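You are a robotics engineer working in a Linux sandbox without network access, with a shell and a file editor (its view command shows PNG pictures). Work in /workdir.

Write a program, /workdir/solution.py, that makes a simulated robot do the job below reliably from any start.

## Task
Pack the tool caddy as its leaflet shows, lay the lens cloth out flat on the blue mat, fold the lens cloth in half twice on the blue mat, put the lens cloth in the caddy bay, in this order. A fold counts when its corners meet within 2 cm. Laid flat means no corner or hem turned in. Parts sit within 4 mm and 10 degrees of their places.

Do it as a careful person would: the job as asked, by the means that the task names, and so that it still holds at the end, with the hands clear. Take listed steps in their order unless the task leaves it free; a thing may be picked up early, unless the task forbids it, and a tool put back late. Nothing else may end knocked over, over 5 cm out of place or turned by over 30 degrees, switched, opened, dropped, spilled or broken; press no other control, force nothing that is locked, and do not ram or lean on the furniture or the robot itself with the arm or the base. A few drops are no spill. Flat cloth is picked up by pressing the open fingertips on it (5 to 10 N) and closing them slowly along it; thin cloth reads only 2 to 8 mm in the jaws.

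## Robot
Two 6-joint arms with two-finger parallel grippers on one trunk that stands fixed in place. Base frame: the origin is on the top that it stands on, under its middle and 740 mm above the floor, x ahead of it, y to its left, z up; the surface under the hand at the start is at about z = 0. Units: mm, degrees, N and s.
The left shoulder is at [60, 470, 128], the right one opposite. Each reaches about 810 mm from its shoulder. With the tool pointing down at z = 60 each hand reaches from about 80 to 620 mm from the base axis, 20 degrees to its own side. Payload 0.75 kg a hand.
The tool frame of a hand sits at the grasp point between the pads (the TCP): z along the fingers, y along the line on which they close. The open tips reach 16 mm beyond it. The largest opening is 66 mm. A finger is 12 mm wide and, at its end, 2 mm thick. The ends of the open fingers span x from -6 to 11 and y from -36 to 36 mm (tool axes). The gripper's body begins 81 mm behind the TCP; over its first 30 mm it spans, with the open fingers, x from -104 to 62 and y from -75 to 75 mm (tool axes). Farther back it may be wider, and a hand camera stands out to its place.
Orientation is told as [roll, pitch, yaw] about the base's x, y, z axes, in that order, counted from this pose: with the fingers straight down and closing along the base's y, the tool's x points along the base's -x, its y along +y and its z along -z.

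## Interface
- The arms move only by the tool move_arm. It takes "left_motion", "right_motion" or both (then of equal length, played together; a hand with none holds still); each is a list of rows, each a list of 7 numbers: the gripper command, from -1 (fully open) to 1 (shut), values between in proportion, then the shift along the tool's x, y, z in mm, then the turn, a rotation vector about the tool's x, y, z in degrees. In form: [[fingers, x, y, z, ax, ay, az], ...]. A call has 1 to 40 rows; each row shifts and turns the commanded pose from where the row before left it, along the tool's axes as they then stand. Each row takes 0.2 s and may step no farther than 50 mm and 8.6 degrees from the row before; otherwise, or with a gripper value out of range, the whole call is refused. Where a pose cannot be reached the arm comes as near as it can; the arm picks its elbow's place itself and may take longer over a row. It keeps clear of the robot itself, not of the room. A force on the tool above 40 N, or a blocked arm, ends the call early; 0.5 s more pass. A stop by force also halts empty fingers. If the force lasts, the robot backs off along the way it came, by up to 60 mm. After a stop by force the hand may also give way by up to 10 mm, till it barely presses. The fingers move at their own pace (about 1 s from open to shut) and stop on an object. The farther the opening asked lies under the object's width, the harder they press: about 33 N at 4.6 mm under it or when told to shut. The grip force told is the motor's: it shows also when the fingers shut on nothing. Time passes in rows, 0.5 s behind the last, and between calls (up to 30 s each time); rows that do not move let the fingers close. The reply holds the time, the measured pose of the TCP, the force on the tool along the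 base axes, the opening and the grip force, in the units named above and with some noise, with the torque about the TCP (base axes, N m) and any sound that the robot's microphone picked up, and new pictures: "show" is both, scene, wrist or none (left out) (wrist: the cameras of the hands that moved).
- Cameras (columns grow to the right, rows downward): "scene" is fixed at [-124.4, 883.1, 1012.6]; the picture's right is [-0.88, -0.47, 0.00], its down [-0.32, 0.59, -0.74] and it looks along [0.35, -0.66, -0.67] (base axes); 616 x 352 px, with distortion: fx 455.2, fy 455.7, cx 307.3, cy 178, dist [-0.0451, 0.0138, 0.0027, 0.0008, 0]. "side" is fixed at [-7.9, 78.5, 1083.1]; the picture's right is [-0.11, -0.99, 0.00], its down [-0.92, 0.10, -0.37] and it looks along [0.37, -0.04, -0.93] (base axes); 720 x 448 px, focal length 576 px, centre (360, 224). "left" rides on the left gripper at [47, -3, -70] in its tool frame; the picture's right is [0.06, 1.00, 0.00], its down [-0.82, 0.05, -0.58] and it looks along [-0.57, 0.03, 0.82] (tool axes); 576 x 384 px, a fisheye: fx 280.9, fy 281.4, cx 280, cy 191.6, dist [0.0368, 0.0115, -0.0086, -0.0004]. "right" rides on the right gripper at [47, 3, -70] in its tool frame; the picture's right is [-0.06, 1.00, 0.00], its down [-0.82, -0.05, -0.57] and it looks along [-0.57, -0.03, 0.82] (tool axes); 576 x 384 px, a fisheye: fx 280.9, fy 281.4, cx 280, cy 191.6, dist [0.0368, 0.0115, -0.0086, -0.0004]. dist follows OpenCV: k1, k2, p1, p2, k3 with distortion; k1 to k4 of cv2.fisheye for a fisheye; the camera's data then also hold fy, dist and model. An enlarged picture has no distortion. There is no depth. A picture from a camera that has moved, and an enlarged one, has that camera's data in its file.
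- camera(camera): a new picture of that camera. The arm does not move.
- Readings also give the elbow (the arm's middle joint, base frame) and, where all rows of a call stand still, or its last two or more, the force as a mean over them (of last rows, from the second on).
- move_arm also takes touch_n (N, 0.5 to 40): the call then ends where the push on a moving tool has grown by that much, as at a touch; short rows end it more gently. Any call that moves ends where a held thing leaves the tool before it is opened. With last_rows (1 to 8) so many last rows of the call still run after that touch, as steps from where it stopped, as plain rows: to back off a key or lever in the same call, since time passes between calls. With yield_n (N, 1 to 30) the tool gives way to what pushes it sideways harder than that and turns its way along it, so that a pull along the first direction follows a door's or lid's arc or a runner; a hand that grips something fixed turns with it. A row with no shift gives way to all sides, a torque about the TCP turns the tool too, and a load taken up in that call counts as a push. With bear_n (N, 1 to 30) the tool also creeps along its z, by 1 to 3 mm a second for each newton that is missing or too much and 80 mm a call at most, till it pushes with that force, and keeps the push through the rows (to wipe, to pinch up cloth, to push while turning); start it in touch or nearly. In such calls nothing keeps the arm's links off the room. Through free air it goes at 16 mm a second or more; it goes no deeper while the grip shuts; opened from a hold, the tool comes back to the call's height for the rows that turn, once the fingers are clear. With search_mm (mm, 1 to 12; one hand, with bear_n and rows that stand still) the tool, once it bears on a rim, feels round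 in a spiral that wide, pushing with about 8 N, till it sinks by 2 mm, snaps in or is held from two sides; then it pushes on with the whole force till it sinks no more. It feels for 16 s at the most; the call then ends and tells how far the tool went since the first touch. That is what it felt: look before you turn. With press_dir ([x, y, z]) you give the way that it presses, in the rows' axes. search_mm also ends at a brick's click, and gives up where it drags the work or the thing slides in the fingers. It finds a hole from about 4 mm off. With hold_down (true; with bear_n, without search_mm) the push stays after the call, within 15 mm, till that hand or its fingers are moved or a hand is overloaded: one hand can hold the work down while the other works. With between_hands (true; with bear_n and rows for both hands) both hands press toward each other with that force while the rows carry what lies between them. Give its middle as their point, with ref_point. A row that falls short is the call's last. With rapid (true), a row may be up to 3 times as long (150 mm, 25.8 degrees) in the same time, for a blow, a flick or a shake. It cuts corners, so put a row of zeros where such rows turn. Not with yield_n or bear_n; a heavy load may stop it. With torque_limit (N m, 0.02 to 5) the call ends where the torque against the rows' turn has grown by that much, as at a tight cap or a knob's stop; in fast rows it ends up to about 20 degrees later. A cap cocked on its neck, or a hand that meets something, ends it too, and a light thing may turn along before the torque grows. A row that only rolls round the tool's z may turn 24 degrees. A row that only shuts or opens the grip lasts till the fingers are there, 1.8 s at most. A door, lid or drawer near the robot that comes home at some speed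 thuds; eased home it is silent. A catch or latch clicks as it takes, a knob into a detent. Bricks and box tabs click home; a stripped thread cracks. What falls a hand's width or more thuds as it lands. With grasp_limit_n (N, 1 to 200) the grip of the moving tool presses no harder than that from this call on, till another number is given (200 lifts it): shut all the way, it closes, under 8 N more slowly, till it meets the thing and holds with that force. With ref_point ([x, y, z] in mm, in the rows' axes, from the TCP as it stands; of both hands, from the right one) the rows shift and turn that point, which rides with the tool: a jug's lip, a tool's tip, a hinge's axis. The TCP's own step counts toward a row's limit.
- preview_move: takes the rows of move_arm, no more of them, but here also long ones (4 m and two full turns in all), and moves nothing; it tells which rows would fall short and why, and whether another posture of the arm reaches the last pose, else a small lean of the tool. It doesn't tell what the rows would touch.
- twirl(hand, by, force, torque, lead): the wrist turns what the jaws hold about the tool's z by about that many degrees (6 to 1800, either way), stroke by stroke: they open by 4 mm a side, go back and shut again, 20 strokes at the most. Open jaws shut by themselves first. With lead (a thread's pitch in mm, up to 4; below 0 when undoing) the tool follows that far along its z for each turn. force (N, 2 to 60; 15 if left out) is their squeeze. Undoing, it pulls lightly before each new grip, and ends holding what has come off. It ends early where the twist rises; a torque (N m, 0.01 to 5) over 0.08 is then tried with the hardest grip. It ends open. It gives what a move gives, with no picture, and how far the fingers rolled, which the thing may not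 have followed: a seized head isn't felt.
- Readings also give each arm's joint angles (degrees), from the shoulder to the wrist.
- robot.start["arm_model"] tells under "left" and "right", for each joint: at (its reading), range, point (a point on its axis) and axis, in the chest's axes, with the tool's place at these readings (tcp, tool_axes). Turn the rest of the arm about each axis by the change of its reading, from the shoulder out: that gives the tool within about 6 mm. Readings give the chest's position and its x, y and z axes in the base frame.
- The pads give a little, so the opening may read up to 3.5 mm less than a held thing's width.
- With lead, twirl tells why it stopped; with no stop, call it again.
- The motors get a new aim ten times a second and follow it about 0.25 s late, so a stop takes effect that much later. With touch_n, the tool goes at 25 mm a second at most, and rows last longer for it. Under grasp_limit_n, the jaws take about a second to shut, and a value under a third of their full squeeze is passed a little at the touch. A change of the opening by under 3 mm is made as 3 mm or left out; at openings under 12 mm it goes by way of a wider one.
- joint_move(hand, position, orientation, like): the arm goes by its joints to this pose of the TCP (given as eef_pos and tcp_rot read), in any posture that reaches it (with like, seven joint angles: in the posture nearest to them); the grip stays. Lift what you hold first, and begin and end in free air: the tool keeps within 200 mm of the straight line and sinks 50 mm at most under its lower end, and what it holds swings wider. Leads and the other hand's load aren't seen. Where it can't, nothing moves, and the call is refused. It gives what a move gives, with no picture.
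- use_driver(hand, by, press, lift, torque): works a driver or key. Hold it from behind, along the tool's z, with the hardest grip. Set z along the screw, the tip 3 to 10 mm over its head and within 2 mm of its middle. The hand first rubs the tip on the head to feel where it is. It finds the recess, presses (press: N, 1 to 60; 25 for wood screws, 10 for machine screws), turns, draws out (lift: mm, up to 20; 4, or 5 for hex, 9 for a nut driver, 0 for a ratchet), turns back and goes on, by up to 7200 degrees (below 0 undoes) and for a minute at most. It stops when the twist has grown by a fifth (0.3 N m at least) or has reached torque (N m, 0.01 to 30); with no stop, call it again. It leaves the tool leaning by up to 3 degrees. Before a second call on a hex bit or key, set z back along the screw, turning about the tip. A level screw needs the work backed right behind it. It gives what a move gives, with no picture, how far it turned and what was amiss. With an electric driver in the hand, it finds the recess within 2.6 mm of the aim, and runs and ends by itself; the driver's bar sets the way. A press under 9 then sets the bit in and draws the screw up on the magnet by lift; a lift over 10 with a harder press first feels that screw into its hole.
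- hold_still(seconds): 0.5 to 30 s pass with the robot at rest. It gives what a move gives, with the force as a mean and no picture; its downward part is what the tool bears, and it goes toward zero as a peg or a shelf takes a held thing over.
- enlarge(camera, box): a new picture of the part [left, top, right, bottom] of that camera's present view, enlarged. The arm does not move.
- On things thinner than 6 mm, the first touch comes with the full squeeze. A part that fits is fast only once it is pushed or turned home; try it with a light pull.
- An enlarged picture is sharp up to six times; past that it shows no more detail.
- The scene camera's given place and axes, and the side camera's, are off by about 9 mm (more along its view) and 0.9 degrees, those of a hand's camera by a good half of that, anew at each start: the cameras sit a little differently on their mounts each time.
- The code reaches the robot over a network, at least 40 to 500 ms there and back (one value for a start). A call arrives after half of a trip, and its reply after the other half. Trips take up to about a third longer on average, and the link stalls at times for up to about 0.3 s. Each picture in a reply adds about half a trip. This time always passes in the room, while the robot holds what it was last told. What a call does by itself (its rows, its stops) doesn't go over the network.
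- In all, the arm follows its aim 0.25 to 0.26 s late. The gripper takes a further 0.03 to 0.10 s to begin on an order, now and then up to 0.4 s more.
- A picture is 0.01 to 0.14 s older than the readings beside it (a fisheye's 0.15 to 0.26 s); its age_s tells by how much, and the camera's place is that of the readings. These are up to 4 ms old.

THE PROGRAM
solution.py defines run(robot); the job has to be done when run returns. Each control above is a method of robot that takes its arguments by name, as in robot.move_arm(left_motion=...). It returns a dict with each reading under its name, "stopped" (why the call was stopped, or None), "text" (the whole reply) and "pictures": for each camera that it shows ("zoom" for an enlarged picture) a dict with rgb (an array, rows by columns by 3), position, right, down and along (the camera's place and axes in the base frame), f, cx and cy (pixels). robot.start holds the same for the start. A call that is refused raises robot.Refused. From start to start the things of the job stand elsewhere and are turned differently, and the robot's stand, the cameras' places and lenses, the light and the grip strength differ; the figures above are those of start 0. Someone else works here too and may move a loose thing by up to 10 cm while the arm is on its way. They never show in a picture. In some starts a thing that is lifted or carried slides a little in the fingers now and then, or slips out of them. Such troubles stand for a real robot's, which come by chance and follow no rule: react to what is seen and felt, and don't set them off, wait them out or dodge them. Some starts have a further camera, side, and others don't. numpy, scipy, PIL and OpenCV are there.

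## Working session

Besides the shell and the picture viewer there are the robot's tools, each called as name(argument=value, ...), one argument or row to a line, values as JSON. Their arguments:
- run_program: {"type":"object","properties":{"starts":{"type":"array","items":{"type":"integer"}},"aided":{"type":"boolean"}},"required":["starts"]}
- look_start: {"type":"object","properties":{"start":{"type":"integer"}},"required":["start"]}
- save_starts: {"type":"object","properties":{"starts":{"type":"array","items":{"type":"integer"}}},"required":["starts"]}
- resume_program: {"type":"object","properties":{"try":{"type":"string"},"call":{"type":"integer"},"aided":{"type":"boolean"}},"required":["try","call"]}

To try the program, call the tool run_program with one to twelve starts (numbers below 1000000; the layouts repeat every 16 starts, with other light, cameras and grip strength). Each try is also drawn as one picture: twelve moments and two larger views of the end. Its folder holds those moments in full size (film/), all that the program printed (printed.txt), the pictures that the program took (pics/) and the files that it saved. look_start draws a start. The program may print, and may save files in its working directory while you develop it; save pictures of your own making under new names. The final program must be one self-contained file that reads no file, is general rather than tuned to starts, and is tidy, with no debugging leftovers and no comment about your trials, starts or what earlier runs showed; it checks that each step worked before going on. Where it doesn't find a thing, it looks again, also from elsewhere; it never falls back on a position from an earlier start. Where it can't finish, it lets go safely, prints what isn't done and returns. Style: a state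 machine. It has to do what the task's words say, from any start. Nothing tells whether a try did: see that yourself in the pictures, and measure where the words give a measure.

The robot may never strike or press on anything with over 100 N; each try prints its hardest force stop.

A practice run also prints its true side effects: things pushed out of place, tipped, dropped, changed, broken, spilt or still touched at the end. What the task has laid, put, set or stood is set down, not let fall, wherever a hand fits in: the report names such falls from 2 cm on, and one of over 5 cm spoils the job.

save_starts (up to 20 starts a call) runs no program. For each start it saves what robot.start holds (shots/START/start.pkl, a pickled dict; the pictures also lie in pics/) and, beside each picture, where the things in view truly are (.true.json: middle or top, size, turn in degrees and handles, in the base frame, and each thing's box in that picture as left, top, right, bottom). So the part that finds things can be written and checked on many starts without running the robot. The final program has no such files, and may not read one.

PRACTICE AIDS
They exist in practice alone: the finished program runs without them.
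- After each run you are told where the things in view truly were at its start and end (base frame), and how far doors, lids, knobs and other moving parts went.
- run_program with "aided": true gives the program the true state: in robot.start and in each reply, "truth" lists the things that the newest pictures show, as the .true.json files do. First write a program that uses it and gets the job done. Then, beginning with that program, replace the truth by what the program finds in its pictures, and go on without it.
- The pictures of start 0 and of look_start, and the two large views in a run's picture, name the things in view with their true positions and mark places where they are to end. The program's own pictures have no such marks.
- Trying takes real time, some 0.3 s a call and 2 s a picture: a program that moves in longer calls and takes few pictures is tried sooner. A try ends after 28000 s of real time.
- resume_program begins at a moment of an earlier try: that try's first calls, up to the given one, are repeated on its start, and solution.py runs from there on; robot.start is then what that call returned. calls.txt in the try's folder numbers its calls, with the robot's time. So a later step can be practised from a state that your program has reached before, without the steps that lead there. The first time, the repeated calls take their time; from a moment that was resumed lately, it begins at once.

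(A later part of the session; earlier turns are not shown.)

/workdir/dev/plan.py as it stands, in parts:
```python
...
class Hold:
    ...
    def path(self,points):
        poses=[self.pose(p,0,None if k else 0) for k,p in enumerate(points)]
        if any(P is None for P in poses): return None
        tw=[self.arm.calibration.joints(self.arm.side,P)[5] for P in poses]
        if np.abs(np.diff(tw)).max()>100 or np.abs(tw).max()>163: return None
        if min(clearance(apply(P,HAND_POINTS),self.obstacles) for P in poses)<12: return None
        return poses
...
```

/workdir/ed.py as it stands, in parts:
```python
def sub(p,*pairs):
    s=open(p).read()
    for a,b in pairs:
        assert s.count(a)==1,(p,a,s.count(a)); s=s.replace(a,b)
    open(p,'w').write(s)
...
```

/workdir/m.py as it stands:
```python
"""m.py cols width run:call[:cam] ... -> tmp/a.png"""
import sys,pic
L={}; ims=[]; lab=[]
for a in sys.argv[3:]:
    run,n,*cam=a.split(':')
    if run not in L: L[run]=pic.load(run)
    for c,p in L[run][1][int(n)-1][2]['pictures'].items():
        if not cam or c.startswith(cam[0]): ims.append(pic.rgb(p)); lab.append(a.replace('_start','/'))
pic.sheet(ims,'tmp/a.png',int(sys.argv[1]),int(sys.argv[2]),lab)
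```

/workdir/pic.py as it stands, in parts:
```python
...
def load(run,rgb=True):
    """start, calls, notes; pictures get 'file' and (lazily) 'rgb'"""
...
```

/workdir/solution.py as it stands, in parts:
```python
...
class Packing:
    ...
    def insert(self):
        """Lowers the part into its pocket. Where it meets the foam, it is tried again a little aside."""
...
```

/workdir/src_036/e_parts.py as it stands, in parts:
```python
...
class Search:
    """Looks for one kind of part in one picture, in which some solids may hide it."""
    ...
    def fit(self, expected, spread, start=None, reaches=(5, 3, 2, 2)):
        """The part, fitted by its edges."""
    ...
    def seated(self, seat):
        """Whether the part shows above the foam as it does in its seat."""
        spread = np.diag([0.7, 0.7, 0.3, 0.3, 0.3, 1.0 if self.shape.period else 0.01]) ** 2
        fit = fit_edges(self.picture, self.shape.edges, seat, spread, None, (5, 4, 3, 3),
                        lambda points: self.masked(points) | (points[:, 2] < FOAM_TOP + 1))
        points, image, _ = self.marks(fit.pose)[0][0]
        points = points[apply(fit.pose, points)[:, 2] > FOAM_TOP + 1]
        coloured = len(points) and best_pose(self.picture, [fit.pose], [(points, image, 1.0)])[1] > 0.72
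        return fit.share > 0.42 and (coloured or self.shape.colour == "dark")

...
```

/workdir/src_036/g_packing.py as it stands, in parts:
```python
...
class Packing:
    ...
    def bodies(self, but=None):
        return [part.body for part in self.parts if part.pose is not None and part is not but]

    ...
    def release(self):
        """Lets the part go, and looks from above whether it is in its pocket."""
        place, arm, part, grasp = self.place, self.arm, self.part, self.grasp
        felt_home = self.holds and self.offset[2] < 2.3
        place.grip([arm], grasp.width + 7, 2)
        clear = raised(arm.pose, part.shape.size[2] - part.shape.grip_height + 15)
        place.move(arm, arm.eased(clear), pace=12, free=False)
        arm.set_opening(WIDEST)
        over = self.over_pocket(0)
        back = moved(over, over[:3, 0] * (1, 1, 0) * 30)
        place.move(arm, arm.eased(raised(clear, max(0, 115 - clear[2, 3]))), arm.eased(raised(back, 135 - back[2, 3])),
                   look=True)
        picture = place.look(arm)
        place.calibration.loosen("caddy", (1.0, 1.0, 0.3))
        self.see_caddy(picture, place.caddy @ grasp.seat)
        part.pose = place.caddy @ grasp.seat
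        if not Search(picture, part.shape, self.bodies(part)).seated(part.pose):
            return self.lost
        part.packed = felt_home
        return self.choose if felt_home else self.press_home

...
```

```bash
cd /workdir; ls runs/037_start44 | head -20; ls runs/037_start44/pics | sed -n 1,8p; grep -v why runs/037_start47/say.txt | cut -c1-200 | sed -n 60,112p
```

```text
calls.txt
film
film.png
log.pkl
pics
printed.txt
say.txt
solution.py
000_left.json
000_left.png
000_right.json
000_right.png
000_scene.json
000_scene.png
000_side.json
000_side.png
[74] choose solder spool at [ 185.1 -410.     0.3] yaw 30 lean 6 open 56 t=233 cpu=0.3
[75]     seen True 0.88 0.86 0.96 0.91 0.95 0.92 0.91
[75] approach solder spool at [ 185.5 -409.8    1.2] yaw 30 lean 5 open 56 t=237 cpu=0.4
[76]     settle True [ 0.3  0.2 -0.4] [-0.  -0.   0.1]
[77] take solder spool  t=243 cpu=0.1
[77] feel solder spool  t=243 cpu=0.0
[78]     caddy (77, 0.88, array([-0.3, -0.5, -0.6,  0. , -0. , -0. ])) bias [0.1 0.2 0.3]
[78]     held in_hand [-1.5  0.  21.7] [ 0.12  0.   -0.99] open 38.5 off [ 9.3 15.6 48.1]
[78] carry solder spool  t=249 cpu=0.4
[79]     caddy (86, 0.87, array([ 0. , -0.3,  0.4, -0. ,  0.1,  0.1])) bias [ 0.   0.2 -0.3]
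[79]     held in_hand [-1.5  0.  21.7] [ 0.12  0.   -0.99] open 38.5 off [-1.  -3.5 13.4]
[83]     settle False [-0.6 -0.9 -2.6] [ 0.2 -0.3 -0. ]
[84]     caddy (84, 0.88, array([-0. ,  0.1, -0.2,  0. , -0. , -0. ])) bias [ 0.  -0.1  0.2]
[84]     held in_hand [-1.5  0.  21.7] [ 0.12  0.   -0.99] open 38.5 off [-0.7 -1.3 13.5]
[86]     settle True [-0.   0.3 -0.1] [-0.   0.3  0. ]
[86] align solder spool off [ 0.1  0.4 15.5] F [-0.8  0.9 -0.9] t=263 cpu=0.2
[87] insert solder spool off [-1.9 -0.4  8.1] F [ 0.34  1.04 10.06] t=265 cpu=0.0
[90]     caddy (76, 0.87, array([ 0.1,  0.1, -0.1,  0. , -0. ,  0. ])) bias [-0.1 -0.1  0.1]
[90]     held in_hand [-1.5  0.  21.7] [ 0.12  0.   -0.99] open 38.5 off [-1.8  0.6  8. ]
[90] sink solder spool off [-1.8  0.6  8. ] F [-0.01  0.56 20.75] t=271 cpu=0.1
[91] withdraw solder spool  t=273 cpu=0.0
[92]     caddy (79, 0.85, array([ 0.1,  0.3, -0.3,  0. , -0. , -0. ])) bias [-0.1 -0.2  0.2]
[92]     held in_hand [-1.5  0.  21.7] [ 0.12  0.   -0.99] open 38.5 off [ 0.4 -2.1 11.5]
[96]     settle False [-0.7 -0.1 -0.7] [0.1 0.  0. ]
[97]     caddy (83, 0.87, array([-0.1, -0.2, -0.2,  0. , -0. ,  0. ])) bias [0.1 0.1 0.2]
[97]     held in_hand [-1.5  0.  21.7] [ 0.12  0.   -0.99] open 38.5 off [-0.6  0.2 14.9]
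[98]     settle True [-0.1 -0.2 -0.5] [-0.  -0.1 -0. ]
[98] align solder spool off [-0.2 -0.3 15.1] F [ 2.6  3.2 -0.5] t=285 cpu=0.2
[99] insert solder spool off [-1.7 -0.5  8. ] F [-1.65 -1.62  8.16] t=287 cpu=0.0
[102]     caddy (72, 0.83, array([ 0.1,  0.1, -0.2,  0. , -0. , -0. ])) bias [-0.1 -0.1  0.1]
[102]     held in_hand [-1.5  0.  21.7] [ 0.12  0.   -0.99] open 38.5 off [-1.8  0.3  7.9]
[102] sink solder spool off [-1.8  0.3  7.9] F [-1.93 -1.   19.31] t=292 cpu=0.1
[103] withdraw solder spool  t=294 cpu=0.0
[104]     caddy (90, 0.94, array([-0.2,  0.7,  1. ,  0. ,  0.1, -0. ])) bias [ 0.1 -0.6 -1. ]
[104]     held in_hand [-1.5  0.  21.7] [ 0.12  0.   -0.99] open 38.5 off [-0.5 -0.4 15.3]
[108]     settle False [1.  0.9 1.9] [-0.1  0.2 -0.1]
[108] align solder spool off [ 1.1  1.  17.5] F [-3.5 -2.7 -2.3] t=303 cpu=0.1
[109] insert solder spool off [-1.4  0.6  7.5] F [ 0.32  0.99 13.15] t=305 cpu=0.0
[112]     caddy (75, 0.84, array([-0.3, -0. , -0.2,  0. , -0. , -0. ])) bias [0.2 0.  0.1]
[112]     held in_hand [-1.5  0.  21.7] [ 0.12  0.   -0.99] open 38.5 off [-1.9  0.8  8. ]
[112] sink solder spool off [-1.9  0.8  8. ] F [ 0.42  0.01 18.99] t=310 cpu=0.1
[113] withdraw solder spool  t=313 cpu=0.0
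[114]     caddy (79, 0.83, array([ 0.1, -0.1, -0.2,  0. , -0. ,  0. ])) bias [-0.1  0.1  0.2]
[114]     held in_hand [-1.5  0.  21.7] [ 0.12  0.   -0.99] open 38.5 off [-0.9  0.2 13.8]
[115]     settle True [-0.3 -0.2 -0.2] [ 0. -0. -0.]
[115] align solder spool off [-0.4 -0.2 15.4] F [-2.9 -2.  -2.2] t=316 cpu=0.1
[116] insert solder spool off [-1.9  0.8  8. ] F [-0.63  1.69 11.19] t=319 cpu=0.0
[119]     caddy (73, 0.84, array([-0.1, -0. , -0.2,  0. , -0. , -0. ])) bias [0.  0.  0.1]
[119]     held in_hand [-1.5  0.  21.7] [ 0.12  0.   -0.99] open 38.5 off [-1.8  0.7  7.9]
[119] sink solder spool off [-1.8  0.7  7.9] F [ 0.02 -0.54 19.96] t=324 cpu=0.1
[120] withdraw solder spool  t=326 cpu=0.0
[121]     caddy (86, 0.91, array([ 0.3,  0.5,  0.2,  0. ,  0. , -0. ])) bias [-0.3 -0.5 -0.2]
[121]     held in_hand [-1.5  0.  21.7] [ 0.12  0.   -0.99] open 38.5 off [ 0.4 -1.4 15.1]
```

```bash
cd /workdir; cat > tmp/t47.py <<'E'
import sys; sys.path.insert(0,'.')
import pic, numpy as np
from solution import *
st,calls,notes=pic.load('037_start47')
for n in (77,78,84,86,90,97,102):
    r=calls[n-1][2]
    for t in r.get('truth',[]):
        if 'solder' in t['name'] and 'spool' in t['name'] or 'solder reel' in t['name']: print(n,{k:v for k,v in t.items() if k not in('box',)}, r['right_eef_pos'], r['right_tcp_rot'])
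print([t['name'] for t in calls[89][2]['truth']])
E
python3 tmp/t47.py | cut -c1-420; python3 m.py 2 1400 037_start47:84 037_start47:90 037_start44:47 037_start45:39
```

```text
77 {'name': 'solder spool', 'centre': [180.0, -410.0, 15.0], 'size': [40.0, 40.0, 30.0], 'yaw': -86.0, 'tilt': 0, 'foot_top_z': [0.0, 30.0]} [183.5, -407.4, 31.1] [1.5, 7.1, 29.1]
78 {'name': 'solder spool', 'centre': [373.0, -47.0, 75.0], 'size': [40.0, 40.0, 30.0], 'yaw': -57.0, 'tilt': 40, 'foot_top_z': [46.0, 105.0]} [376.0, -50.1, 92.9] [2.1, 8.6, 60.3]
84 {'name': 'solder spool', 'centre': [363.0, -63.0, 41.0], 'size': [40.0, 40.0, 30.0], 'yaw': -57.0, 'tilt': 40, 'foot_top_z': [12.0, 70.0]} [365.8, -66.2, 58.5] [2.2, 8.6, 59.9]
86 {'name': 'solder spool', 'centre': [364.0, -62.0, 43.0], 'size': [40.0, 40.0, 30.0], 'yaw': -57.0, 'tilt': 40, 'foot_top_z': [14.0, 73.0]} [366.3, -64.8, 60.4] [1.9, 8.0, 59.9]
90 {'name': 'solder spool', 'centre': [362.0, -62.0, 35.0], 'size': [40.0, 40.0, 30.0], 'yaw': -57.0, 'tilt': 40, 'foot_top_z': [6.0, 65.0]} [364.5, -64.6, 53.1] [1.9, 7.6, 59.9]
97 {'name': 'solder spool', 'centre': [363.0, -62.0, 42.0], 'size': [40.0, 40.0, 30.0], 'yaw': -57.0, 'tilt': 40, 'foot_top_z': [13.0, 72.0]} [365.7, -65.0, 59.7] [2.0, 8.2, 59.9]
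102 {'name': 'solder spool', 'centre': [362.0, -62.0, 35.0], 'size': [40.0, 40.0, 30.0], 'yaw': -57.0, 'tilt': 40, 'foot_top_z': [6.0, 65.0]} [364.5, -64.7, 52.8] [1.8, 7.9, 59.9]
['solder pump', 'tip pack', 'pocket multimeter', 'meter battery', 'meter battery', 'flux bottle', 'solder spool', 'tip cleaner', 'wire spool', 'wire spool', 'lens cloth', 'blue mat', 'caddy bay', 'tool caddy', 'brown mailer right inner wall', 'brown mailer right wall top']
```

View /workdir/tmp/a.png

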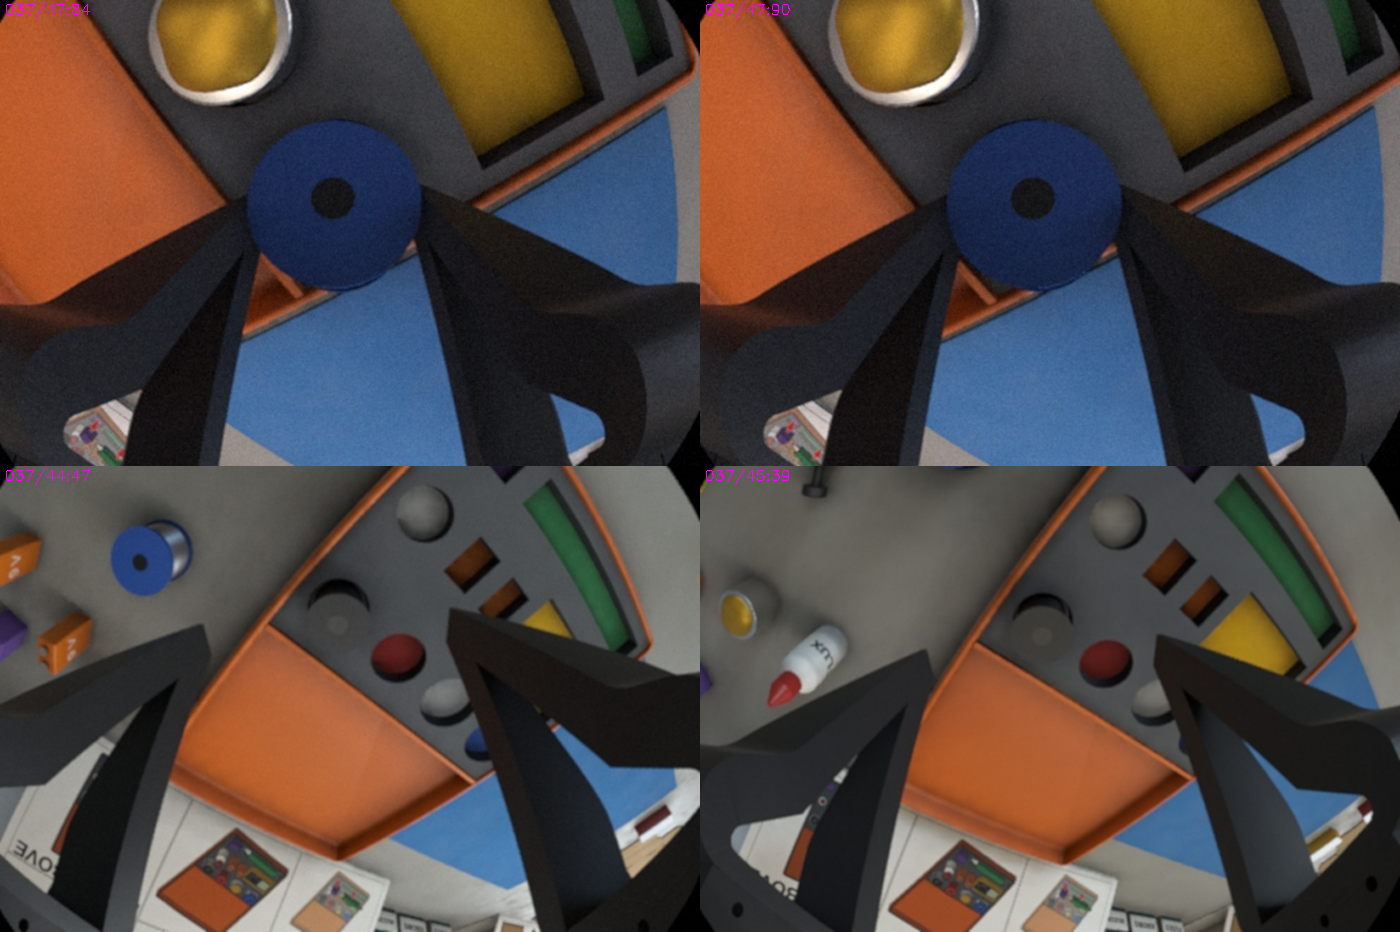

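```bash
cd /workdir; python3 - <<'E'
from ed import *
sub('src/g_packing.py','''        if not Search(picture, part.shape, self.bodies(part)).seated(part.pose):
            return self.lost
''','''        like_foam = part.shape.colour == "dark"
        if not (felt_home and like_foam or Search(picture, part.shape, self.bodies(part)).seated(part.pose)):
            return self.lost
''')
sub('src/e_parts.py','return fit.share > 0.42 and (coloured or self.shape.colour == "dark")','return fit.share > 0.3 if self.shape.colour == "dark" else fit.share > 0.42 and coloured')
E
cat ed.py; cat dev/full.py dev/x8.py; cat src/h_outline.py
```

```text
def sub(p,*pairs):
    s=open(p).read()
    for a,b in pairs:
        assert s.count(a)==1,(p,a,s.count(a)); s=s.replace(a,b)
    open(p,'w').write(s)
def between(p,a,b,new):
    s=open(p).read(); i=s.index(a); j=s.index(b,i) if b else len(s)
    open(p,'w').write(s[:i]+new+s[j:])
def spy(cls,name,show):
    f=getattr(cls,name)
    def g(self,*a,**k):
        r=f(self,*a,**k)
        try: show(self,r,*a)
        except Exception: say('spy',name,traceback.format_exc()[-200:])
        return r
    g.__name__=name; setattr(cls,name,g)
def ints(v): return ','.join('%d'%round(x) for x in np.ravel(v))
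def true_cloth(w):
    for name,kw,r in LOG['robot'].calls[::-1][:3]:
        c=truth(r,'lens cloth')
        if c:
            maty=round((w.mat[1,3]-40)/50)*50+40; C=apply(w.mat@inverse(upright(370,maty)),np.array(c[0]['own_corners'],float))
            return C,c[0]['lies_open'],c[0]['top_z']
def cloth_line(w):
    t=true_cloth(w); return '' if t is None else ' '.join(ints(p) for p in t[0])+' open %.2f top %d'%t[1:]
def held_line(p,r,picture):
    g=p.grasp; say('    held in_hand',(inverse(PADS)@g.in_hand)[:3,3].round(1),g.in_hand[:3,2].round(3),'open',p.arm.opening,'off',p.offset.round(1))
    LOG['robot'].note('held',p.part.pocket,picture.tool,picture.camera,g.in_hand.copy())
spy(Packing,'see_held',held_line)
spy(Packing,'see_caddy',lambda p,r,*a:say('    caddy',r and (r.matches,round(r.share,2),r.change.round(1)),'bias',((p.bias@p.arm.pose)-p.arm.pose)[:3,3].round(1)))
spy(Packing,'observe',lambda p,r,*a:say('    seen',r,' '.join('%.2f'%q.score for q in p.loose)))
spy(Body,'settle',lambda b,r,arm,pose:say('    settle',r,(arm.pose-pose)[:3,3].round(1),step_between(arm.pose,pose)[3:].round(1)))
spy(Cloth,'overview',lambda c,o,*a:(say('  overview area %.3f in view %.2f'%(o.area/CLOTH**2,o.in_view),'| true',cloth_line(c.place)),LOG['robot'].note('outline',o.points.astype(np.float32),true_cloth(c.place))))
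spy(Pinch,'fitted',lambda q,r,*a:say('    fitted',r if r is None else (r.anchor-q.anchor)[:2].round(1),'G%.0f aside %.0f'%(q.depth,q.aside)))
spy(Cloth,'lay_on',lambda c,r,*a:say('    under',*[ints(p) for p in a[0].values()]))
spy(Hands,'plan',lambda h,r,*a:say('  plan',r,r is not None and [(x.arm.side[0],x.side,int(x.lean)) for x in h.holds.values()]))
spy(Hands,'press',lambda h,r,st,*a:say('    press',*['%s F%s off %s tilt %s'%(a.side[0],ints(a.force),(a.pose-h.holds[a].pose(s))[:3,3].round(1),step_between(h.holds[a].pose(s),a.pose)[3:5].round(1)) for a,(s,) in st.items()]))
spy(Hands,'pinch',lambda h,r,ps:say('    pinch',*['%s at %s G%d o%.1f'%(a.side[0],ints(p.anchor),p.depth,a.opening) for a,p in ps.items()]))
def lead_line(h,r,tracks,*a):
    if 'pictures' in h.place.reply and h.place.reply['pictures'] or len(next(iter(tracks.values())))==1 and next(iter(tracks.values()))[0].point[2]>200:
        say('    lead',*['%s %s o%.1f F%s'%(a.side[0],ints(a.tip),a.opening,ints(a.force)) for a in tracks],'|',cloth_line(h.place) if h.place.reply['pictures'] else '')
spy(Hands,'lead',lead_line)
def drive(w,p,c,state):
    while state:
        name=state.__name__; owner=state.__self__; t0=time.process_time()
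        if owner is c or name=='choose': w.robot.note('state',name); snap(w)
        if owner is c: say('>>',name)
        try: state=state()
        except Failed as e:
            say('FAILED',e); print('FAILED',e)
            if owner is c and name=='turn_over' and c.outline.area>0.88*CLOTH**2: state=c.fold_once; continue
            if owner is c: break
            w.grip([w.right],WIDEST); w.park(w.right); state=c.find; continue
        g=p.grasp; extra=''
        if owner is p:
            if name in('choose','approach') and g and p.part and p.part.pose is not None:
                T=g.tool(p.part.pose); extra=f'at {p.part.pose[:3,3].round(1)} yaw {yaw_of(T@frame(rotation=POINTING_DOWN)):.0f} lean {180-tilt_of(T):.0f} open {g.opening:.0f}'
            if name in('align','insert','sink'): extra=f'off {p.offset.round(1)} F {p.arm.force}'
            if name=='press_home': extra=f'proud {p.proud:.1f}'
            say(name,p.part and p.part.pocket,extra,'t=%d cpu=%.1f'%(w.reply['time_s'],time.process_time()-t0))
        else:
            if name=='inspect': extra='area %.3f '%(c.outline.area/CLOTH**2)+'lacking %.1f at %s'%(c.lacking,ints(c.flaw))
            if name in('check_first_fold','check_second_fold'): extra='shape %s %.1f %s'%(ints(c.shape[0][:2,3]),yaw_of(c.shape[0]),(2*c.shape[1]).round(1))
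            say('<<',name,extra,'t=%d cpu=%.1f'%(w.reply['time_s'],time.process_time()-t0))
            if name in globals().get('STOP',()): break
    print({k if isinstance(k,str) else k[0]+'*':v for k,v in (p.tries+c.tries).items() if v>1},int(w.reply['time_s']))
def setup(robot):
    w=begin(robot); p=Packing(w,None); c=Cloth(w,p); p.then=c.find
    if 'FROM' in globals():
        for part in p.parts: part.packed,part.pose=True,w.caddy@part.seats()[0]
        c.hands=Hands(w,w.furniture+[s.placed(w.caddy) for s in ROUND_BAY]+[block((-200,200),(MAT_HALF+15,500),(0,12),500).placed(w.mat)],p.bodies())
    return w,p,c
def trial(robot):
    w,p,c=setup(robot); state=p.survey
    if 'FROM' in globals():
        state=getattr(c,FROM)
        if FROM=='lift': c.overview(c.on_mat(-20,-15),3)
        if FROM=='fold_twice': state=c.check_first_fold
    drive(w,p,c,state)
def why(h,r,*choices):
    if r is not None: return
    for tracks in choices:
        for arm,track in tracks.items():
            for side in (1,-1):
                out=[]
                for st in track:
                    ok=[(lean,Hold(arm,side,lean).pose(st)) for lean in span(40,4)]; ok=[(l,P) for l,P in ok if arm.at_ease(P) and abs(arm.twist(P))<163]
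                    good=[l for l,P in ok if h._room(arm,[st],[P])>7]
                    out.append('%d..%d'%(min(good),max(good)) if good else 'room' if ok else 'reach')
                say('  why',arm.side,side,' '.join(out))
            say('  why pts',' '.join(ints(st.point) for st in track))
if "WHY" in globals(): spy(Hands,"plan",why)
def inspect2(c,f=Cloth.inspect):
    r=f(c)
    if 'FORCE_TURN' in globals() and r.__name__=='fold_once' and not c.tries['turn over']: say('  would fold now'); return c.turn_over
    return r
inspect2.__name__='inspect'; Cloth.inspect=inspect2
def corner_near(w,p):
    t=true_cloth(w)
    if t is None: return ''
    return ' '.join(ints(q) for q in t[0] if np.linalg.norm(q-p)<45)
def smooth_v(self,stroke):
    arm=self.choose(stroke.stations)
    if not arm: return say('    no stroke')
    LOG['n']=LOG.get('n',int(abs(self.place.robot.start['left_eef_pos'][0])))+1; v=LOG['n']%3
    self.reach({arm:stroke.station(12,HOVER)}); before=corner_near(self.place,stroke.end)
    shifts=self.press({arm:[stroke.station(12)]},(6.0,6.0,12.0)[v]); mid=''
    if v==0: self.lead({arm:[stroke.station(w) for w in np.linspace(12,WIDEST,13)]},shifts=shifts)
    else:
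        self.lead({arm:[stroke.station(w) for w in np.r_[np.linspace(12,35,6),np.repeat(np.linspace(38,50,5),5)]]},shifts=shifts,look=True); mid=corner_near(self.place,stroke.end)
        self.lead({arm:[stroke.station(w) for w in np.repeat(np.linspace(53.2,66,5),5)]},shifts=shifts)
    self.lead({arm:[stroke.station(WIDEST,HOVER)]},8,look=True)
    say('    stroke V%d'%v,arm.side[0],'layers',stroke.layers,'end',ints(stroke.end),'|',before,'|',mid,'|',corner_near(self.place,stroke.end))
    LOG['robot'].note('stroke',stroke.end,stroke.way,stroke.layers,arm.side)
Hands.smooth=smooth_v
def corner_views(c,points,way,tag):
    w=c.place; arm=w.left; w.make_room(arm,points[0]); arm.set_opening(WIDEST)
    for p in points:
        for kind,poses in (('top',sorted([gaze(p,160,c.ahead+y,-28,slant=28) for y in (0,90,-90,180)],key=lambda P:abs(arm.twist(P)-arm.joints[5]))),('out',[gaze(p,160,way+180+y,12,slant=30) for y in (0,25,-25)])):
            pose=next((P for P in poses if arm.at_ease(P) and abs(arm.twist(P))<165 and hand_gap(P,WIDEST,w.furniture)>20),None)
            if pose is None: continue
            pic=w.view(arm,pose); n=len(w.robot.calls); u,v=pic.project(p[None])[0]
            w.robot.enlarge(camera='left',box=[int(u-96),int(v-64),int(u+96),int(v+64)])
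            w.robot.note('corner',tag,kind,n,p,way,pic.camera,true_cloth(w))
def lay_on2(c,corners,layers,overshoot,f=Cloth.lay_on):
    way=next(iter(c.pinches.values())).way
    f(c,corners,layers,overshoot)
    if layers>1:
        pts=list(corners.values()); corner_views(c,pts if layers==2 else [corners[c.left]],way,layers)
Cloth.lay_on=lay_on2


# ---------------------------------------------------------------- seeing the cloth

CLOTH, LAYER = 240.0, 2.0


def fit_rectangle(points, pose, half, give=0.0, doubt=20.0):
    """Pose and half sizes of the rectangle, near a given one, whose sides meet most of the points.

    Its sizes may change by about give, and its turn by about doubt.
    """
    change = np.zeros(5)
    prior = np.diag(1 / np.array([50.0, 50.0, doubt, give + 1e-3, give + 1e-3]) ** 2)
    for scale in (16, 16, 10, 6, 4, 3, 2, 2):
        local = apply(inverse(pose @ upright(*change[:3])), points)[:, :2]
        excess = np.abs(local) - half - change[3:]
        across = np.eye(2)[excess.argmax(1)]
        normals, errors = across * np.sign(local), excess.max(1)
        slopes = np.c_[normals, np.radians(local[:, 0] * normals[:, 1] - local[:, 1] * normals[:, 0]), across]
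        weights = 0.1 / (1 + (errors / np.where(errors > 0, 2 * scale, scale)) ** 2) ** 2
        change += np.linalg.solve(prior + slopes.T @ (slopes * weights[:, None]),
                                  slopes.T @ (weights * errors) - prior @ change)
    return pose @ upright(*change[:3]), half + change[3:]


def best_rectangle(points, half, give, guesses):
    def misfit(fit):
        local = apply(inverse(fit[0]), points)[:, :2]
        return np.minimum(np.abs((np.abs(local) - fit[1]).max(1)), 8).mean()

    return min((fit_rectangle(points, guess, half, give) for guess in guesses), key=misfit)


@dataclass
class Corner:
    pose: np.ndarray        # where the two hems meet, with x along one of them
    side: int               # the other hem runs to the left of that (1) or to the right (-1)
    missing: float          # how far the cloth stays away from that place

    @property
    def point(self):
        return self.pose[:3, 3]

    def inward(self, along, across):
        return apply(self.pose, (along, across * self.side, 0))


class Outline:
    """What the cloth covers round a place, as seen from above in some pictures."""

    def __init__(self, pictures, middle, reach, height, solids=(), cell=1.25):
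        self.low, self.cell, self.height = np.asarray(middle[:2]) - reach, cell, height
        ticks = np.arange(0, 2 * reach, cell)
        points = level(self.low + grid(ticks, ticks), height)
        coarse = level(self.low + cell + grid(ticks[::3], ticks[::3]), height)
        cover = np.full(len(points), np.nan)
        for picture in pictures:
            eye = picture.camera[:3, 3]
            hidden = hidden_by(solids, eye, coarse, 4).reshape(len(ticks[::3]), -1)
            hidden = hidden.repeat(3, 0).repeat(3, 1)[:len(ticks), :len(ticks)].ravel()
            seen = picture.shows(points) & (unit(eye - points)[:, 2] > 0.4) & ~hidden
            cover = np.fmin(cover, np.where(seen, sample(picture.colours["yellow"], picture.project(points)), np.nan))
        cover = cover.reshape(len(ticks), -1)
        unseen = np.isnan(cover)
        nearest = ndimage.distance_transform_edt(unseen, return_distances=False, return_indices=True)
        mask = self._largest(cover[tuple(nearest)] > 0.5, ~unseen)
        self.area = mask.sum() * cell ** 2
        depths = ndimage.distance_transform_edt(mask) - ndimage.distance_transform_edt(~mask)
        self.depths = (depths * cell).astype(np.float32)
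        rim = mask & ~ndimage.binary_erosion(mask)
        sure = ndimage.binary_erosion(~unseen, iterations=2)
        self.points = points[(rim & sure).ravel()]
        self.in_view = len(self.points) / max(1, rim.sum())
        self.middle = points[mask.ravel()].mean(0) if mask.any() else points.mean(0)

    @staticmethod
    def _largest(mask, seen):
        """The patch of which most was seen, with the dark lines between its folds closed."""
        mask = cv2.morphologyEx(mask.astype(np.uint8), cv2.MORPH_CLOSE, np.ones((5, 5), np.uint8))
        labels, count = ndimage.label(mask)
        sizes = np.bincount(labels[seen], minlength=count + 2)[1:]
        return ndimage.binary_fill_holes(labels == sizes.argmax() + 1)

    def depth(self, points):
        """How far inside the outline points lie; below zero outside."""
        return sample(self.depths, ((np.asarray(points)[..., :2] - self.low) / self.cell)[..., ::-1])

    def edge(self, start, way):
        """Where the outline is left on the way out from a point."""
        line = start + np.arange(0, 300, 0.5)[:, None] * way
        return line[(self.depth(line) < 0).argmax()]

    def inside(self, point, depth):
        """The spot nearest to a point that lies so deep inside the outline."""
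        spots = point + level(grid(span(50, 2), span(50, 2)), 0)
        return spots[(np.linalg.norm(spots - point, axis=1) + 10 * np.maximum(depth - self.depth(spots), 0)).argmin()]

    def corner(self, way, side, near=None):
        """The corner from which the cloth spreads along the heading way and to one side of it."""
        points = self.points
        if near is not None:
            points = points[np.linalg.norm(points - near, axis=1) < 60]
        if len(points) < 20:
            return None
        tip = points[(points @ about_z(way + 45 * side)[:, 0]).argmin()]
        to_middle = upright(CLOTH / 2, side * CLOTH / 2)
        square, _ = best_rectangle(points[np.linalg.norm(points - tip, axis=1) < 50], np.full(2, CLOTH / 2), 0.0,
                                   [upright(*tip[:2], way + turned, self.height) @ to_middle for turned in (0, -25, 25)])
        pose = square @ inverse(to_middle)
        return Corner(pose, side, max(0.0, -float(self.depth(pose[:3, 3]))))

    def rectangle(self, half, give=0.0):
        """Pose and half sizes of the rectangle that fits best."""
        return best_rectangle(self.points, np.array(half), give,
                              [upright(*self.middle[:2], yaw, self.height) for yaw in span(45, 15)])Traceback (most recent call last):
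  File "<stdin>", line 2, in <module>
  File "/workdir/ed.py", line 3, in sub
    for a,b in pairs:
        ^^^
ValueError: too many values to unpack (expected 2)
```

```bash
cd /workdir; python3 - <<'E'
from ed import *
sub('src/g_packing.py',('''        if not Search(picture, part.shape, self.bodies(part)).seated(part.pose):
            return self.lost
''','''        like_foam = part.shape.colour == "dark"
        if not (felt_home and like_foam or Search(picture, part.shape, self.bodies(part)).seated(part.pose)):
            return self.lost
'''))
sub('src/e_parts.py',('return fit.share > 0.42 and (coloured or self.shape.colour == "dark")','return fit.share > 0.3 if self.shape.colour == "dark" else fit.share > 0.42 and coloured'))
E
for s in 46 50; do echo "== $s"; grep -v why runs/037_start$s/say.txt | sed -n '/>> fold_once/,$p' | grep -v "press\|fitted\|plan" | cut -c1-200; done
```

```text
== 46
[260] >> fold_once
[263]     lead r 250,21,48 o37.0 F0,-1,0 l 463,15,50 o36.8 F0,-1,-1 | 237,257,4 479,240,3 478,4,3 239,13,3 open 0.95 top 11
[268]     lead r 252,39,20 o2.0 F0,-2,-1 l 468,30,20 o2.0 F2,-2,0 | 238,257,4 479,240,3 477,30,17 241,38,19 open 0.90 top 31
[268]     pinch r at 251,40,2 G28 o2.0 l at 469,32,2 G28 o2.0
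[269]     lead r 246,40,65 o2.0 F-1,0,0 l 462,37,66 o2.0 F-4,6,-2 | 231,126,4 470,120,3 470,37,62 234,40,64 open 0.53 top 76
[270]     lead r 239,110,9 o2.0 F3,7,0 l 458,104,15 o2.2 F0,1,1 | 232,127,4 470,120,3 467,104,12 228,110,9 open 0.44 top 25
[271]     lead r 241,125,47 o27.5 F2,8,2 l 458,119,47 o27.8 F0,-1,-1 | 232,127,4 470,120,4 466,127,18 230,114,19 open 0.52 top 19
[275]     lead l 239,88,51 o11.9 F-2,1,-1 | 232,127,4 470,120,4 466,127,18 230,114,19 open 0.52 top 19
[279]     lead l 241,104,5 o50.4 F3,-6,0 | 232,127,4 470,120,4 466,127,18 227,121,15 open 0.52 top 18
[281]     lead l 239,113,51 o66.0 F0,1,-2 | 232,127,4 470,120,4 466,127,18 228,122,15 open 0.52 top 18
[281]     stroke V1 l layers 2 end 241,137,2 | 232,127,4 230,114,19 | 232,127,4 227,121,15 | 232,127,4 228,122,15
[283]     lead l 458,83,50 o12.5 F4,-4,0 | 232,127,4 470,120,4 466,127,18 228,122,15 open 0.52 top 18
[287]     lead l 460,96,5 o49.8 F6,-7,3 | 232,127,4 470,120,3 469,136,6 228,123,15 open 0.53 top 18
[289]     lead l 458,109,51 o65.8 F0,-1,0 | 232,127,4 470,120,3 468,133,12 228,122,15 open 0.53 top 17
[289]     stroke V2 l layers 2 end 459,132,2 | 470,120,4 466,127,18 | 470,120,3 469,136,6 | 470,120,3 468,133,12
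[290]     under 235,125,3 468,120,3
[298] << fold_once  t=954 cpu=1.5
[298] >> check_first_fold
[299]   overview area 0.542 in view 1.00 | true 232,127,4 470,120,3 468,133,12 228,122,15 open 0.53 top 17
[299] << check_first_fold shape 352,71 0.6 [246.2 129.7] t=960 cpu=0.3
[299] >> fold_twice
[303]     lead l 464,117,49 o40.8 F-5,4,-2 r 470,27,56 o36.5 F-7,-6,-1 | 232,127,4 470,120,3 468,133,12 228,122,15 open 0.53 top 17
[308]     lead l 439,118,20 o1.6 F4,-4,0 r 452,26,21 o1.6 F-5,-3,-2 | 232,126,4 461,118,3 438,135,18 230,121,15 open 0.50 top 27
[308]     pinch l at 445,119,2 G25 o1.6 r at 452,27,2 G28 o1.6
[309]     lead l 423,117,38 o1.6 F-2,1,-1 r 431,25,41 o1.6 F-3,-3,-1 | 232,126,4 466,114,6 423,134,36 230,121,15 open 0.49 top 46
[311]     lead l 254,107,16 o1.6 F2,-3,0 r 255,17,17 o1.6 F2,3,-2 | 232,126,4 368,37,19 254,123,14 230,124,14 open 0.28 top 41
[312]     lead l 238,109,49 o28.4 F0,1,0 r 239,17,50 o28.3 F0,2,0 | 232,126,4 361,37,24 240,119,10 229,121,15 open 0.28 top 42
[316]     lead l 273,110,54 o12.4 F-1,1,-1 | 232,126,4 361,37,24 240,119,10 229,121,15 open 0.28 top 42
[321]     lead l 248,109,53 o65.8 F0,1,0 | 231,126,4 362,37,24 241,120,10 230,123,14 open 0.28 top 42
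[321]     stroke V0 l layers 4 end 225,108,2 | 232,126,4 240,119,10 229,121,15 |  | 231,126,4 241,120,10 230,123,14
[323]     lead l 276,17,52 o12.4 F1,-1,0 | 231,126,4 362,37,24 241,120,10 230,123,14 open 0.28 top 42
[327]     lead l 261,15,6 o50.2 F3,-6,0 | 231,126,4 367,33,26 242,123,10 231,125,14 open 0.28 top 42
[329]     lead l 250,17,54 o66.0 F1,0,-1 | 231,126,4 367,34,24 242,123,10 231,125,14 open 0.28 top 42
[329]     stroke V1 l layers 4 end 226,16,2 |  |  | 
[330]     under 226,125,4 228,9,4
[334] << fold_twice  t=1069 cpu=1.4
[334] >> check_second_fold
[335]   overview area 0.289 in view 1.00 | true 231,126,4 367,34,24 242,122,10 231,125,14 open 0.28 top 42
[335] << check_second_fold shape 296,68 3.9 [130.8 130.1] t=1073 cpu=0.2
[335] >> stow
[338]     lead r 358,72,51 o28.3 F-1,-2,-1 | 231,126,4 367,34,24 242,122,10 231,125,14 open 0.28 top 42
[343]     lead r 343,69,19 o1.0 F-4,-5,0 | 231,126,4 355,35,27 240,121,10 231,125,15 open 0.28 top 31
[343]     pinch r at 343,71,2 G16 o1.0
[344]     lead r 482,-193,17 o0.8 F4,2,0 | 547,-19,2 443,-204,24 527,-34,48 551,-10,11 open 0.37 top 49
[346] << stow  t=1108 cpu=0.2
[346] >> check_bay
[347]   overview area 0.370 in view 1.00 | true 547,-19,2 444,-205,20 527,-34,48 551,-10,11 open 0.37 top 49
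[348] << check_bay  t=1119 cpu=0.2
== 50
[238] >> fold_once
[241]     lead l 237,-21,49 o36.8 F2,-3,0 r 450,-36,49 o36.8 F-4,-5,-2 | 237,218,16 475,199,3 459,-44,3 224,-30,3 open 0.99 top 16
[246]     lead l 238,-6,16 o1.6 F3,-6,0 r 451,-16,19 o1.6 F-1,-2,-1 | 235,215,17 474,198,3 452,-17,21 231,-6,16 open 0.93 top 30
[246]     pinch l at 238,-6,2 G28 o1.6 r at 452,-17,2 G28 o1.6
[247]     lead l 241,-9,65 o1.6 F-2,6,-2 r 454,-11,66 o1.6 F-6,-5,-2 | 219,79,16 454,75,3 455,-11,67 234,-9,64 open 0.56 top 76
[248]     lead l 229,63,12 o1.6 F1,-3,0 r 443,59,11 o1.6 F5,8,0 | 217,83,5 454,75,3 444,58,13 223,63,12 open 0.48 top 25
[249]     lead l 228,80,47 o27.6 F1,-3,-1 r 444,75,50 o28.0 F5,7,1 | 217,83,7 454,75,3 449,77,9 227,68,20 open 0.50 top 20
[253]     lead l 228,43,49 o11.6 F-1,3,-1 | 217,83,7 454,75,3 449,77,9 227,68,20 open 0.50 top 20
[257]     lead l 229,58,4 o50.0 F2,-7,1 | 216,81,8 454,75,3 449,78,7 219,73,18 open 0.50 top 18
[259]     lead l 228,70,51 o66.0 F0,-1,-1 | 216,81,8 454,75,3 449,78,7 219,75,17 open 0.50 top 17
[259]     stroke V2 l layers 2 end 229,93,2 | 217,83,7 227,68,20 | 216,81,8 219,73,18 | 216,81,8 219,75,17
[261]     lead l 442,38,52 o12.4 F-5,6,-1 | 216,81,8 454,75,3 449,78,7 219,75,17 open 0.50 top 17
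[266]     lead l 441,65,50 o65.6 F0,0,0 | 216,81,8 454,75,3 450,75,8 220,75,17 open 0.51 top 17
[266]     stroke V0 l layers 2 end 443,87,2 | 454,75,3 449,78,7 |  | 454,75,3 450,75,8
[267]     under 223,81,3 453,75,3
[275] << fold_once  t=801 cpu=3.3
[275] >> check_first_fold
[277]   overview area 0.522 in view 1.00 | true 216,82,8 454,75,3 450,75,8 220,75,17 open 0.51 top 17
[277] << check_first_fold shape 338,17 -0.8 [249.  122.8] t=814 cpu=0.7
[277] >> fold_twice
[280]     lead l 449,57,52 o40.8 F2,-1,0 r 456,-31,51 o36.8 F0,-1,-1 | 216,82,8 454,75,3 450,75,8 220,75,17 open 0.51 top 17
[285]   call move_arm stopped: stopped in row 3 (right hand): the held thing left the tool; the commanded pose is now the
[285]     lead l 423,60,19 o1.6 F-3,2,-1 r 436,-34,19 o0.0 F-3,-4,0 | 216,82,8 436,74,3 427,76,10 220,74,17 open 0.48 top 25
[285]     pinch l at 431,58,2 G25 o1.6 r at 435,-33,2 G28 o0.0
[287]     lead r 454,-33,49 o36.8 F6,5,1 | 216,82,8 436,74,3 427,76,10 220,74,17 open 0.48 top 25
[292]     lead r 418,-29,20 o2.4 F5,4,0 | 216,82,8 451,67,3 426,76,10 220,74,17 open 0.47 top 37
[292]     pinch r at 417,-29,2 G32 o2.4
[294]     lead l 407,58,40 o1.6 F1,0,-1 r 414,-31,41 o2.4 F1,1,0 | 216,82,8 451,60,3 410,76,33 220,74,17 open 0.46 top 59
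[296]     lead l 243,56,17 o1.6 F1,0,0 r 240,-33,16 o2.4 F-2,-2,0 | 216,82,8 324,0,24 235,72,10 218,70,18 open 0.25 top 34
[297]     lead l 228,57,48 o27.6 F1,0,0 r 226,-32,48 o28.4 F1,2,0 | 216,82,8 326,0,22 238,75,14 218,70,18 open 0.25 top 27
[301]     lead l 264,56,51 o11.6 F0,-2,0 | 216,82,8 326,0,22 238,75,14 218,70,18 open 0.25 top 27
[305]     lead l 248,55,6 o49.6 F4,-6,1 | 216,82,7 327,0,21 240,77,10 215,71,14 open 0.25 top 26
[307]     lead l 237,57,52 o66.0 F0,-1,0 | 216,83,7 328,0,21 239,77,8 217,70,17 open 0.25 top 27
[307]     stroke V1 l layers 4 end 214,59,2 | 216,82,8 238,75,14 218,70,18 | 216,82,7 240,77,10 215,71,14 | 216,83,7 239,77,8 217,70,17
[309]     lead l 260,-33,53 o12.4 F-1,2,-2 | 216,83,7 328,0,21 239,77,8 217,70,17 open 0.25 top 27
[313]     lead l 243,-35,6 o50.4 F3,-7,3 | 216,83,7 318,-16,20 236,74,8 217,70,17 open 0.25 top 27
[315]     lead l 232,-32,52 o65.6 F2,-6,0 | 216,83,7 320,-14,19 236,74,8 217,70,17 open 0.25 top 27
[315]     stroke V2 l layers 4 end 210,-30,2 |  |  | 
[316]     under 216,78,4 210,-40,4
[320] << fold_twice  t=932 cpu=1.5
[320] >> check_second_fold
[321]   overview area 0.262 in view 1.00 | true 216,82,7 320,-14,19 236,74,8 217,70,17 open 0.25 top 27
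[321] << check_second_fold shape 273,15 -0.8 [121.  123.9] t=937 cpu=0.2
[321] >> stow
[324]     lead r 332,13,55 o28.4 F-2,-3,0 | 216,82,7 320,-14,19 236,74,8 217,70,17 open 0.25 top 27
[329]     lead r 318,13,17 o2.4 F-4,-5,0 | 216,82,7 316,-13,25 241,78,6 218,70,18 open 0.24 top 36
[329]     pinch r at 318,14,2 G16 o2.4
[330]     lead r 487,-242,19 o2.4 F5,3,2 | 564,-134,14 461,-238,23 556,-161,14 552,-137,24 open 0.26 top 39
[332] << stow  t=971 cpu=0.3
[332] >> check_bay
[333]   overview area 0.269 in view 1.00 | true 564,-134,13 460,-238,22 556,-161,13 552,-137,23 open 0.27 top 30
[334] << check_bay  t=982 cpu=0.2
```

```bash
cd /workdir; for s in 49 51 52 53 48; do echo "== $s"; grep -v why runs/037_start$s/say.txt | sed -n '/<< check_first_fold/,$p' | grep  "pinch\|overview\|stopped\|fitted\|FAIL\|under" | cut -c1-170;  grep -v why runs/037_start$s/say.txt | grep -B1 '<< check_first_fold' | head -1 | cut -c1-150; done; grep -h "stroke V" runs/037_start*/say.txt | grep "layers 2" | cut -c10-150
```

```text
== 49
[312]     fitted [1.9 1.1] G25 aside 18
[312]     fitted [-3.3 -3.2] G28 aside -12
[317]     pinch l at 425,66,2 G25 o1.8 r at 436,-23,2 G28 o2.1
[340]     under 211,76,4 212,-47,4
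[345]   overview area 0.276 in view 0.99 | true 209,80,6 206,72,14 197,65,11 208,70,6 open 0.27 top 22
[348]     fitted [0. 0.] G16 aside 0
[353]     pinch r at 311,17,2 G16 o1.6
[359]   overview area 0.262 in view 1.00 | true 514,-104,11 503,-106,20 494,-97,16 504,-108,11 open 0.26 top 30
[309]   overview area 0.518 in view 1.00 | true 210,81,4 450,87,3 446,84,4 209,71,7 open 0.50 top 15
== 51
[292]     fitted [0.9 2.5] G25 aside 18
[292]     fitted [-2.  -1.6] G28 aside -12
[297]     pinch l at 429,121,2 G25 o1.7 r at 432,24,2 G28 o1.7
[320]     under 205,121,4 209,6,4
[325]   overview area 0.290 in view 1.00 | true 211,123,2 224,102,13 225,124,12 206,124,11 open 0.28 top 20
[328]     fitted [-1.5 -0.1] G16 aside 0
[333]     pinch r at 320,70,2 G16 o2.3
[337]   overview area 0.280 in view 1.00 | true 524,-67,8 510,-85,17 525,-80,19 523,-66,18 open 0.27 top 33
[288]   overview area 0.550 in view 1.00 | true 211,123,1 455,123,3 447,138,11 208,120,15 open 0.53 top 15
== 52
[313]     fitted [-0.5  2. ] G25 aside 18
[313]     fitted [-2.1 -2.5] G28 aside -12
[318]     pinch l at 435,112,2 G25 o2.0 r at 436,21,2 G28 o3.2
[340]     under 217,131,4 211,16,4
[345]   overview area 0.261 in view 1.00 | true 218,132,10 333,32,25 221,127,17 218,128,9 open 0.25 top 34
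[348]     fitted [-2.5  0. ] G16 aside 0
[353]     pinch r at 313,67,2 G16 o0.0
[354]     fitted [-1.5  0. ] G16 aside 0
[359]     pinch r at 311,67,2 G20 o1.6
[366]   overview area 0.373 in view 0.95 | true 535,5,9 465,-220,20 513,-15,33 529,6,10 open 0.37 top 45
[309]   overview area 0.532 in view 1.00 | true 218,133,10 461,121,3 459,127,13 218,131,15 open 0.52 top 17
== 53
[294]     fitted [-0.5  1.5] G25 aside 18
[294]     fitted [1.4 4.5] G28 aside -12
[299]     pinch l at 442,166,2 G25 o1.8 r at 446,81,2 G28 o2.0
[321]     under 223,184,4 221,66,4
[326]   overview area 0.289 in view 1.00 | true 226,179,3 360,81,14 221,174,15 226,185,11 open 0.28 top 28
[329]     fitted [0. 0.] G16 aside 0
[334]     pinch r at 330,126,2 G16 o2.4
[338]   overview area 0.290 in view 1.00 | true 502,-6,11 437,-168,12 501,-21,21 515,-16,15 open 0.29 top 40
[290]   overview area 0.538 in view 1.00 | true 225,180,4 462,177,3 465,182,11 223,184,12 open 0.52 top 16
== 48
[294] FAILED the folded cloth's far end is out of reach
[294]   overview area 0.526 in view 1.00 | true 222,172,6 464,174,3 456,186,12 221,171,6 open 0.51 top 16
 stroke V1 l layers 2 end 241,137,2 | 232,127,4 230,114,19 | 232,127,4 227,121,15 | 232,127,4 228,122,15
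 stroke V2 l layers 2 end 459,132,2 | 470,120,4 466,127,18 | 470,120,3 469,136,6 | 470,120,3 468,133,12
 stroke V0 l layers 2 end 232,184,2 | 223,171,8 228,172,9 |  | 222,172,6 221,171,6
 stroke V1 l layers 2 end 449,185,2 | 464,174,4 457,182,16 | 464,174,3 456,190,5 | 464,174,3 456,186,12
 stroke V2 l layers 2 end 220,87,2 | 210,81,4 211,70,19 | 210,81,3 208,70,5 | 210,81,4 209,71,7
 stroke V0 l layers 2 end 434,95,2 | 450,86,3 445,75,4 |  | 450,86,3 446,83,4
 stroke V2 l layers 2 end 229,93,2 | 217,83,7 227,68,20 | 216,81,8 219,73,18 | 216,81,8 219,75,17
 stroke V0 l layers 2 end 443,87,2 | 454,75,3 449,78,7 |  | 454,75,3 450,75,8
 stroke V0 r layers 2 end 220,133,2 | 215,124,3 212,116,18 |  | 212,123,1 208,121,14
 stroke V1 l layers 2 end 443,133,2 | 456,123,3 447,134,14 | 456,123,3 447,135,13 | 456,123,3 447,138,11
 stroke V0 l layers 2 end 228,142,2 | 218,130,12 219,123,22 |  | 218,133,10 217,131,14
 stroke V1 l layers 2 end 450,132,2 | 461,121,3 457,123,17 | 461,121,2 460,132,3 | 461,121,3 459,127,13
 stroke V0 l layers 2 end 236,192,2 | 226,180,4 225,180,19 |  | 226,180,3 224,184,12
 stroke V1 l layers 2 end 453,188,2 | 463,177,3 462,178,16 | 463,177,3 465,186,3 | 463,177,3 466,182,11
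```

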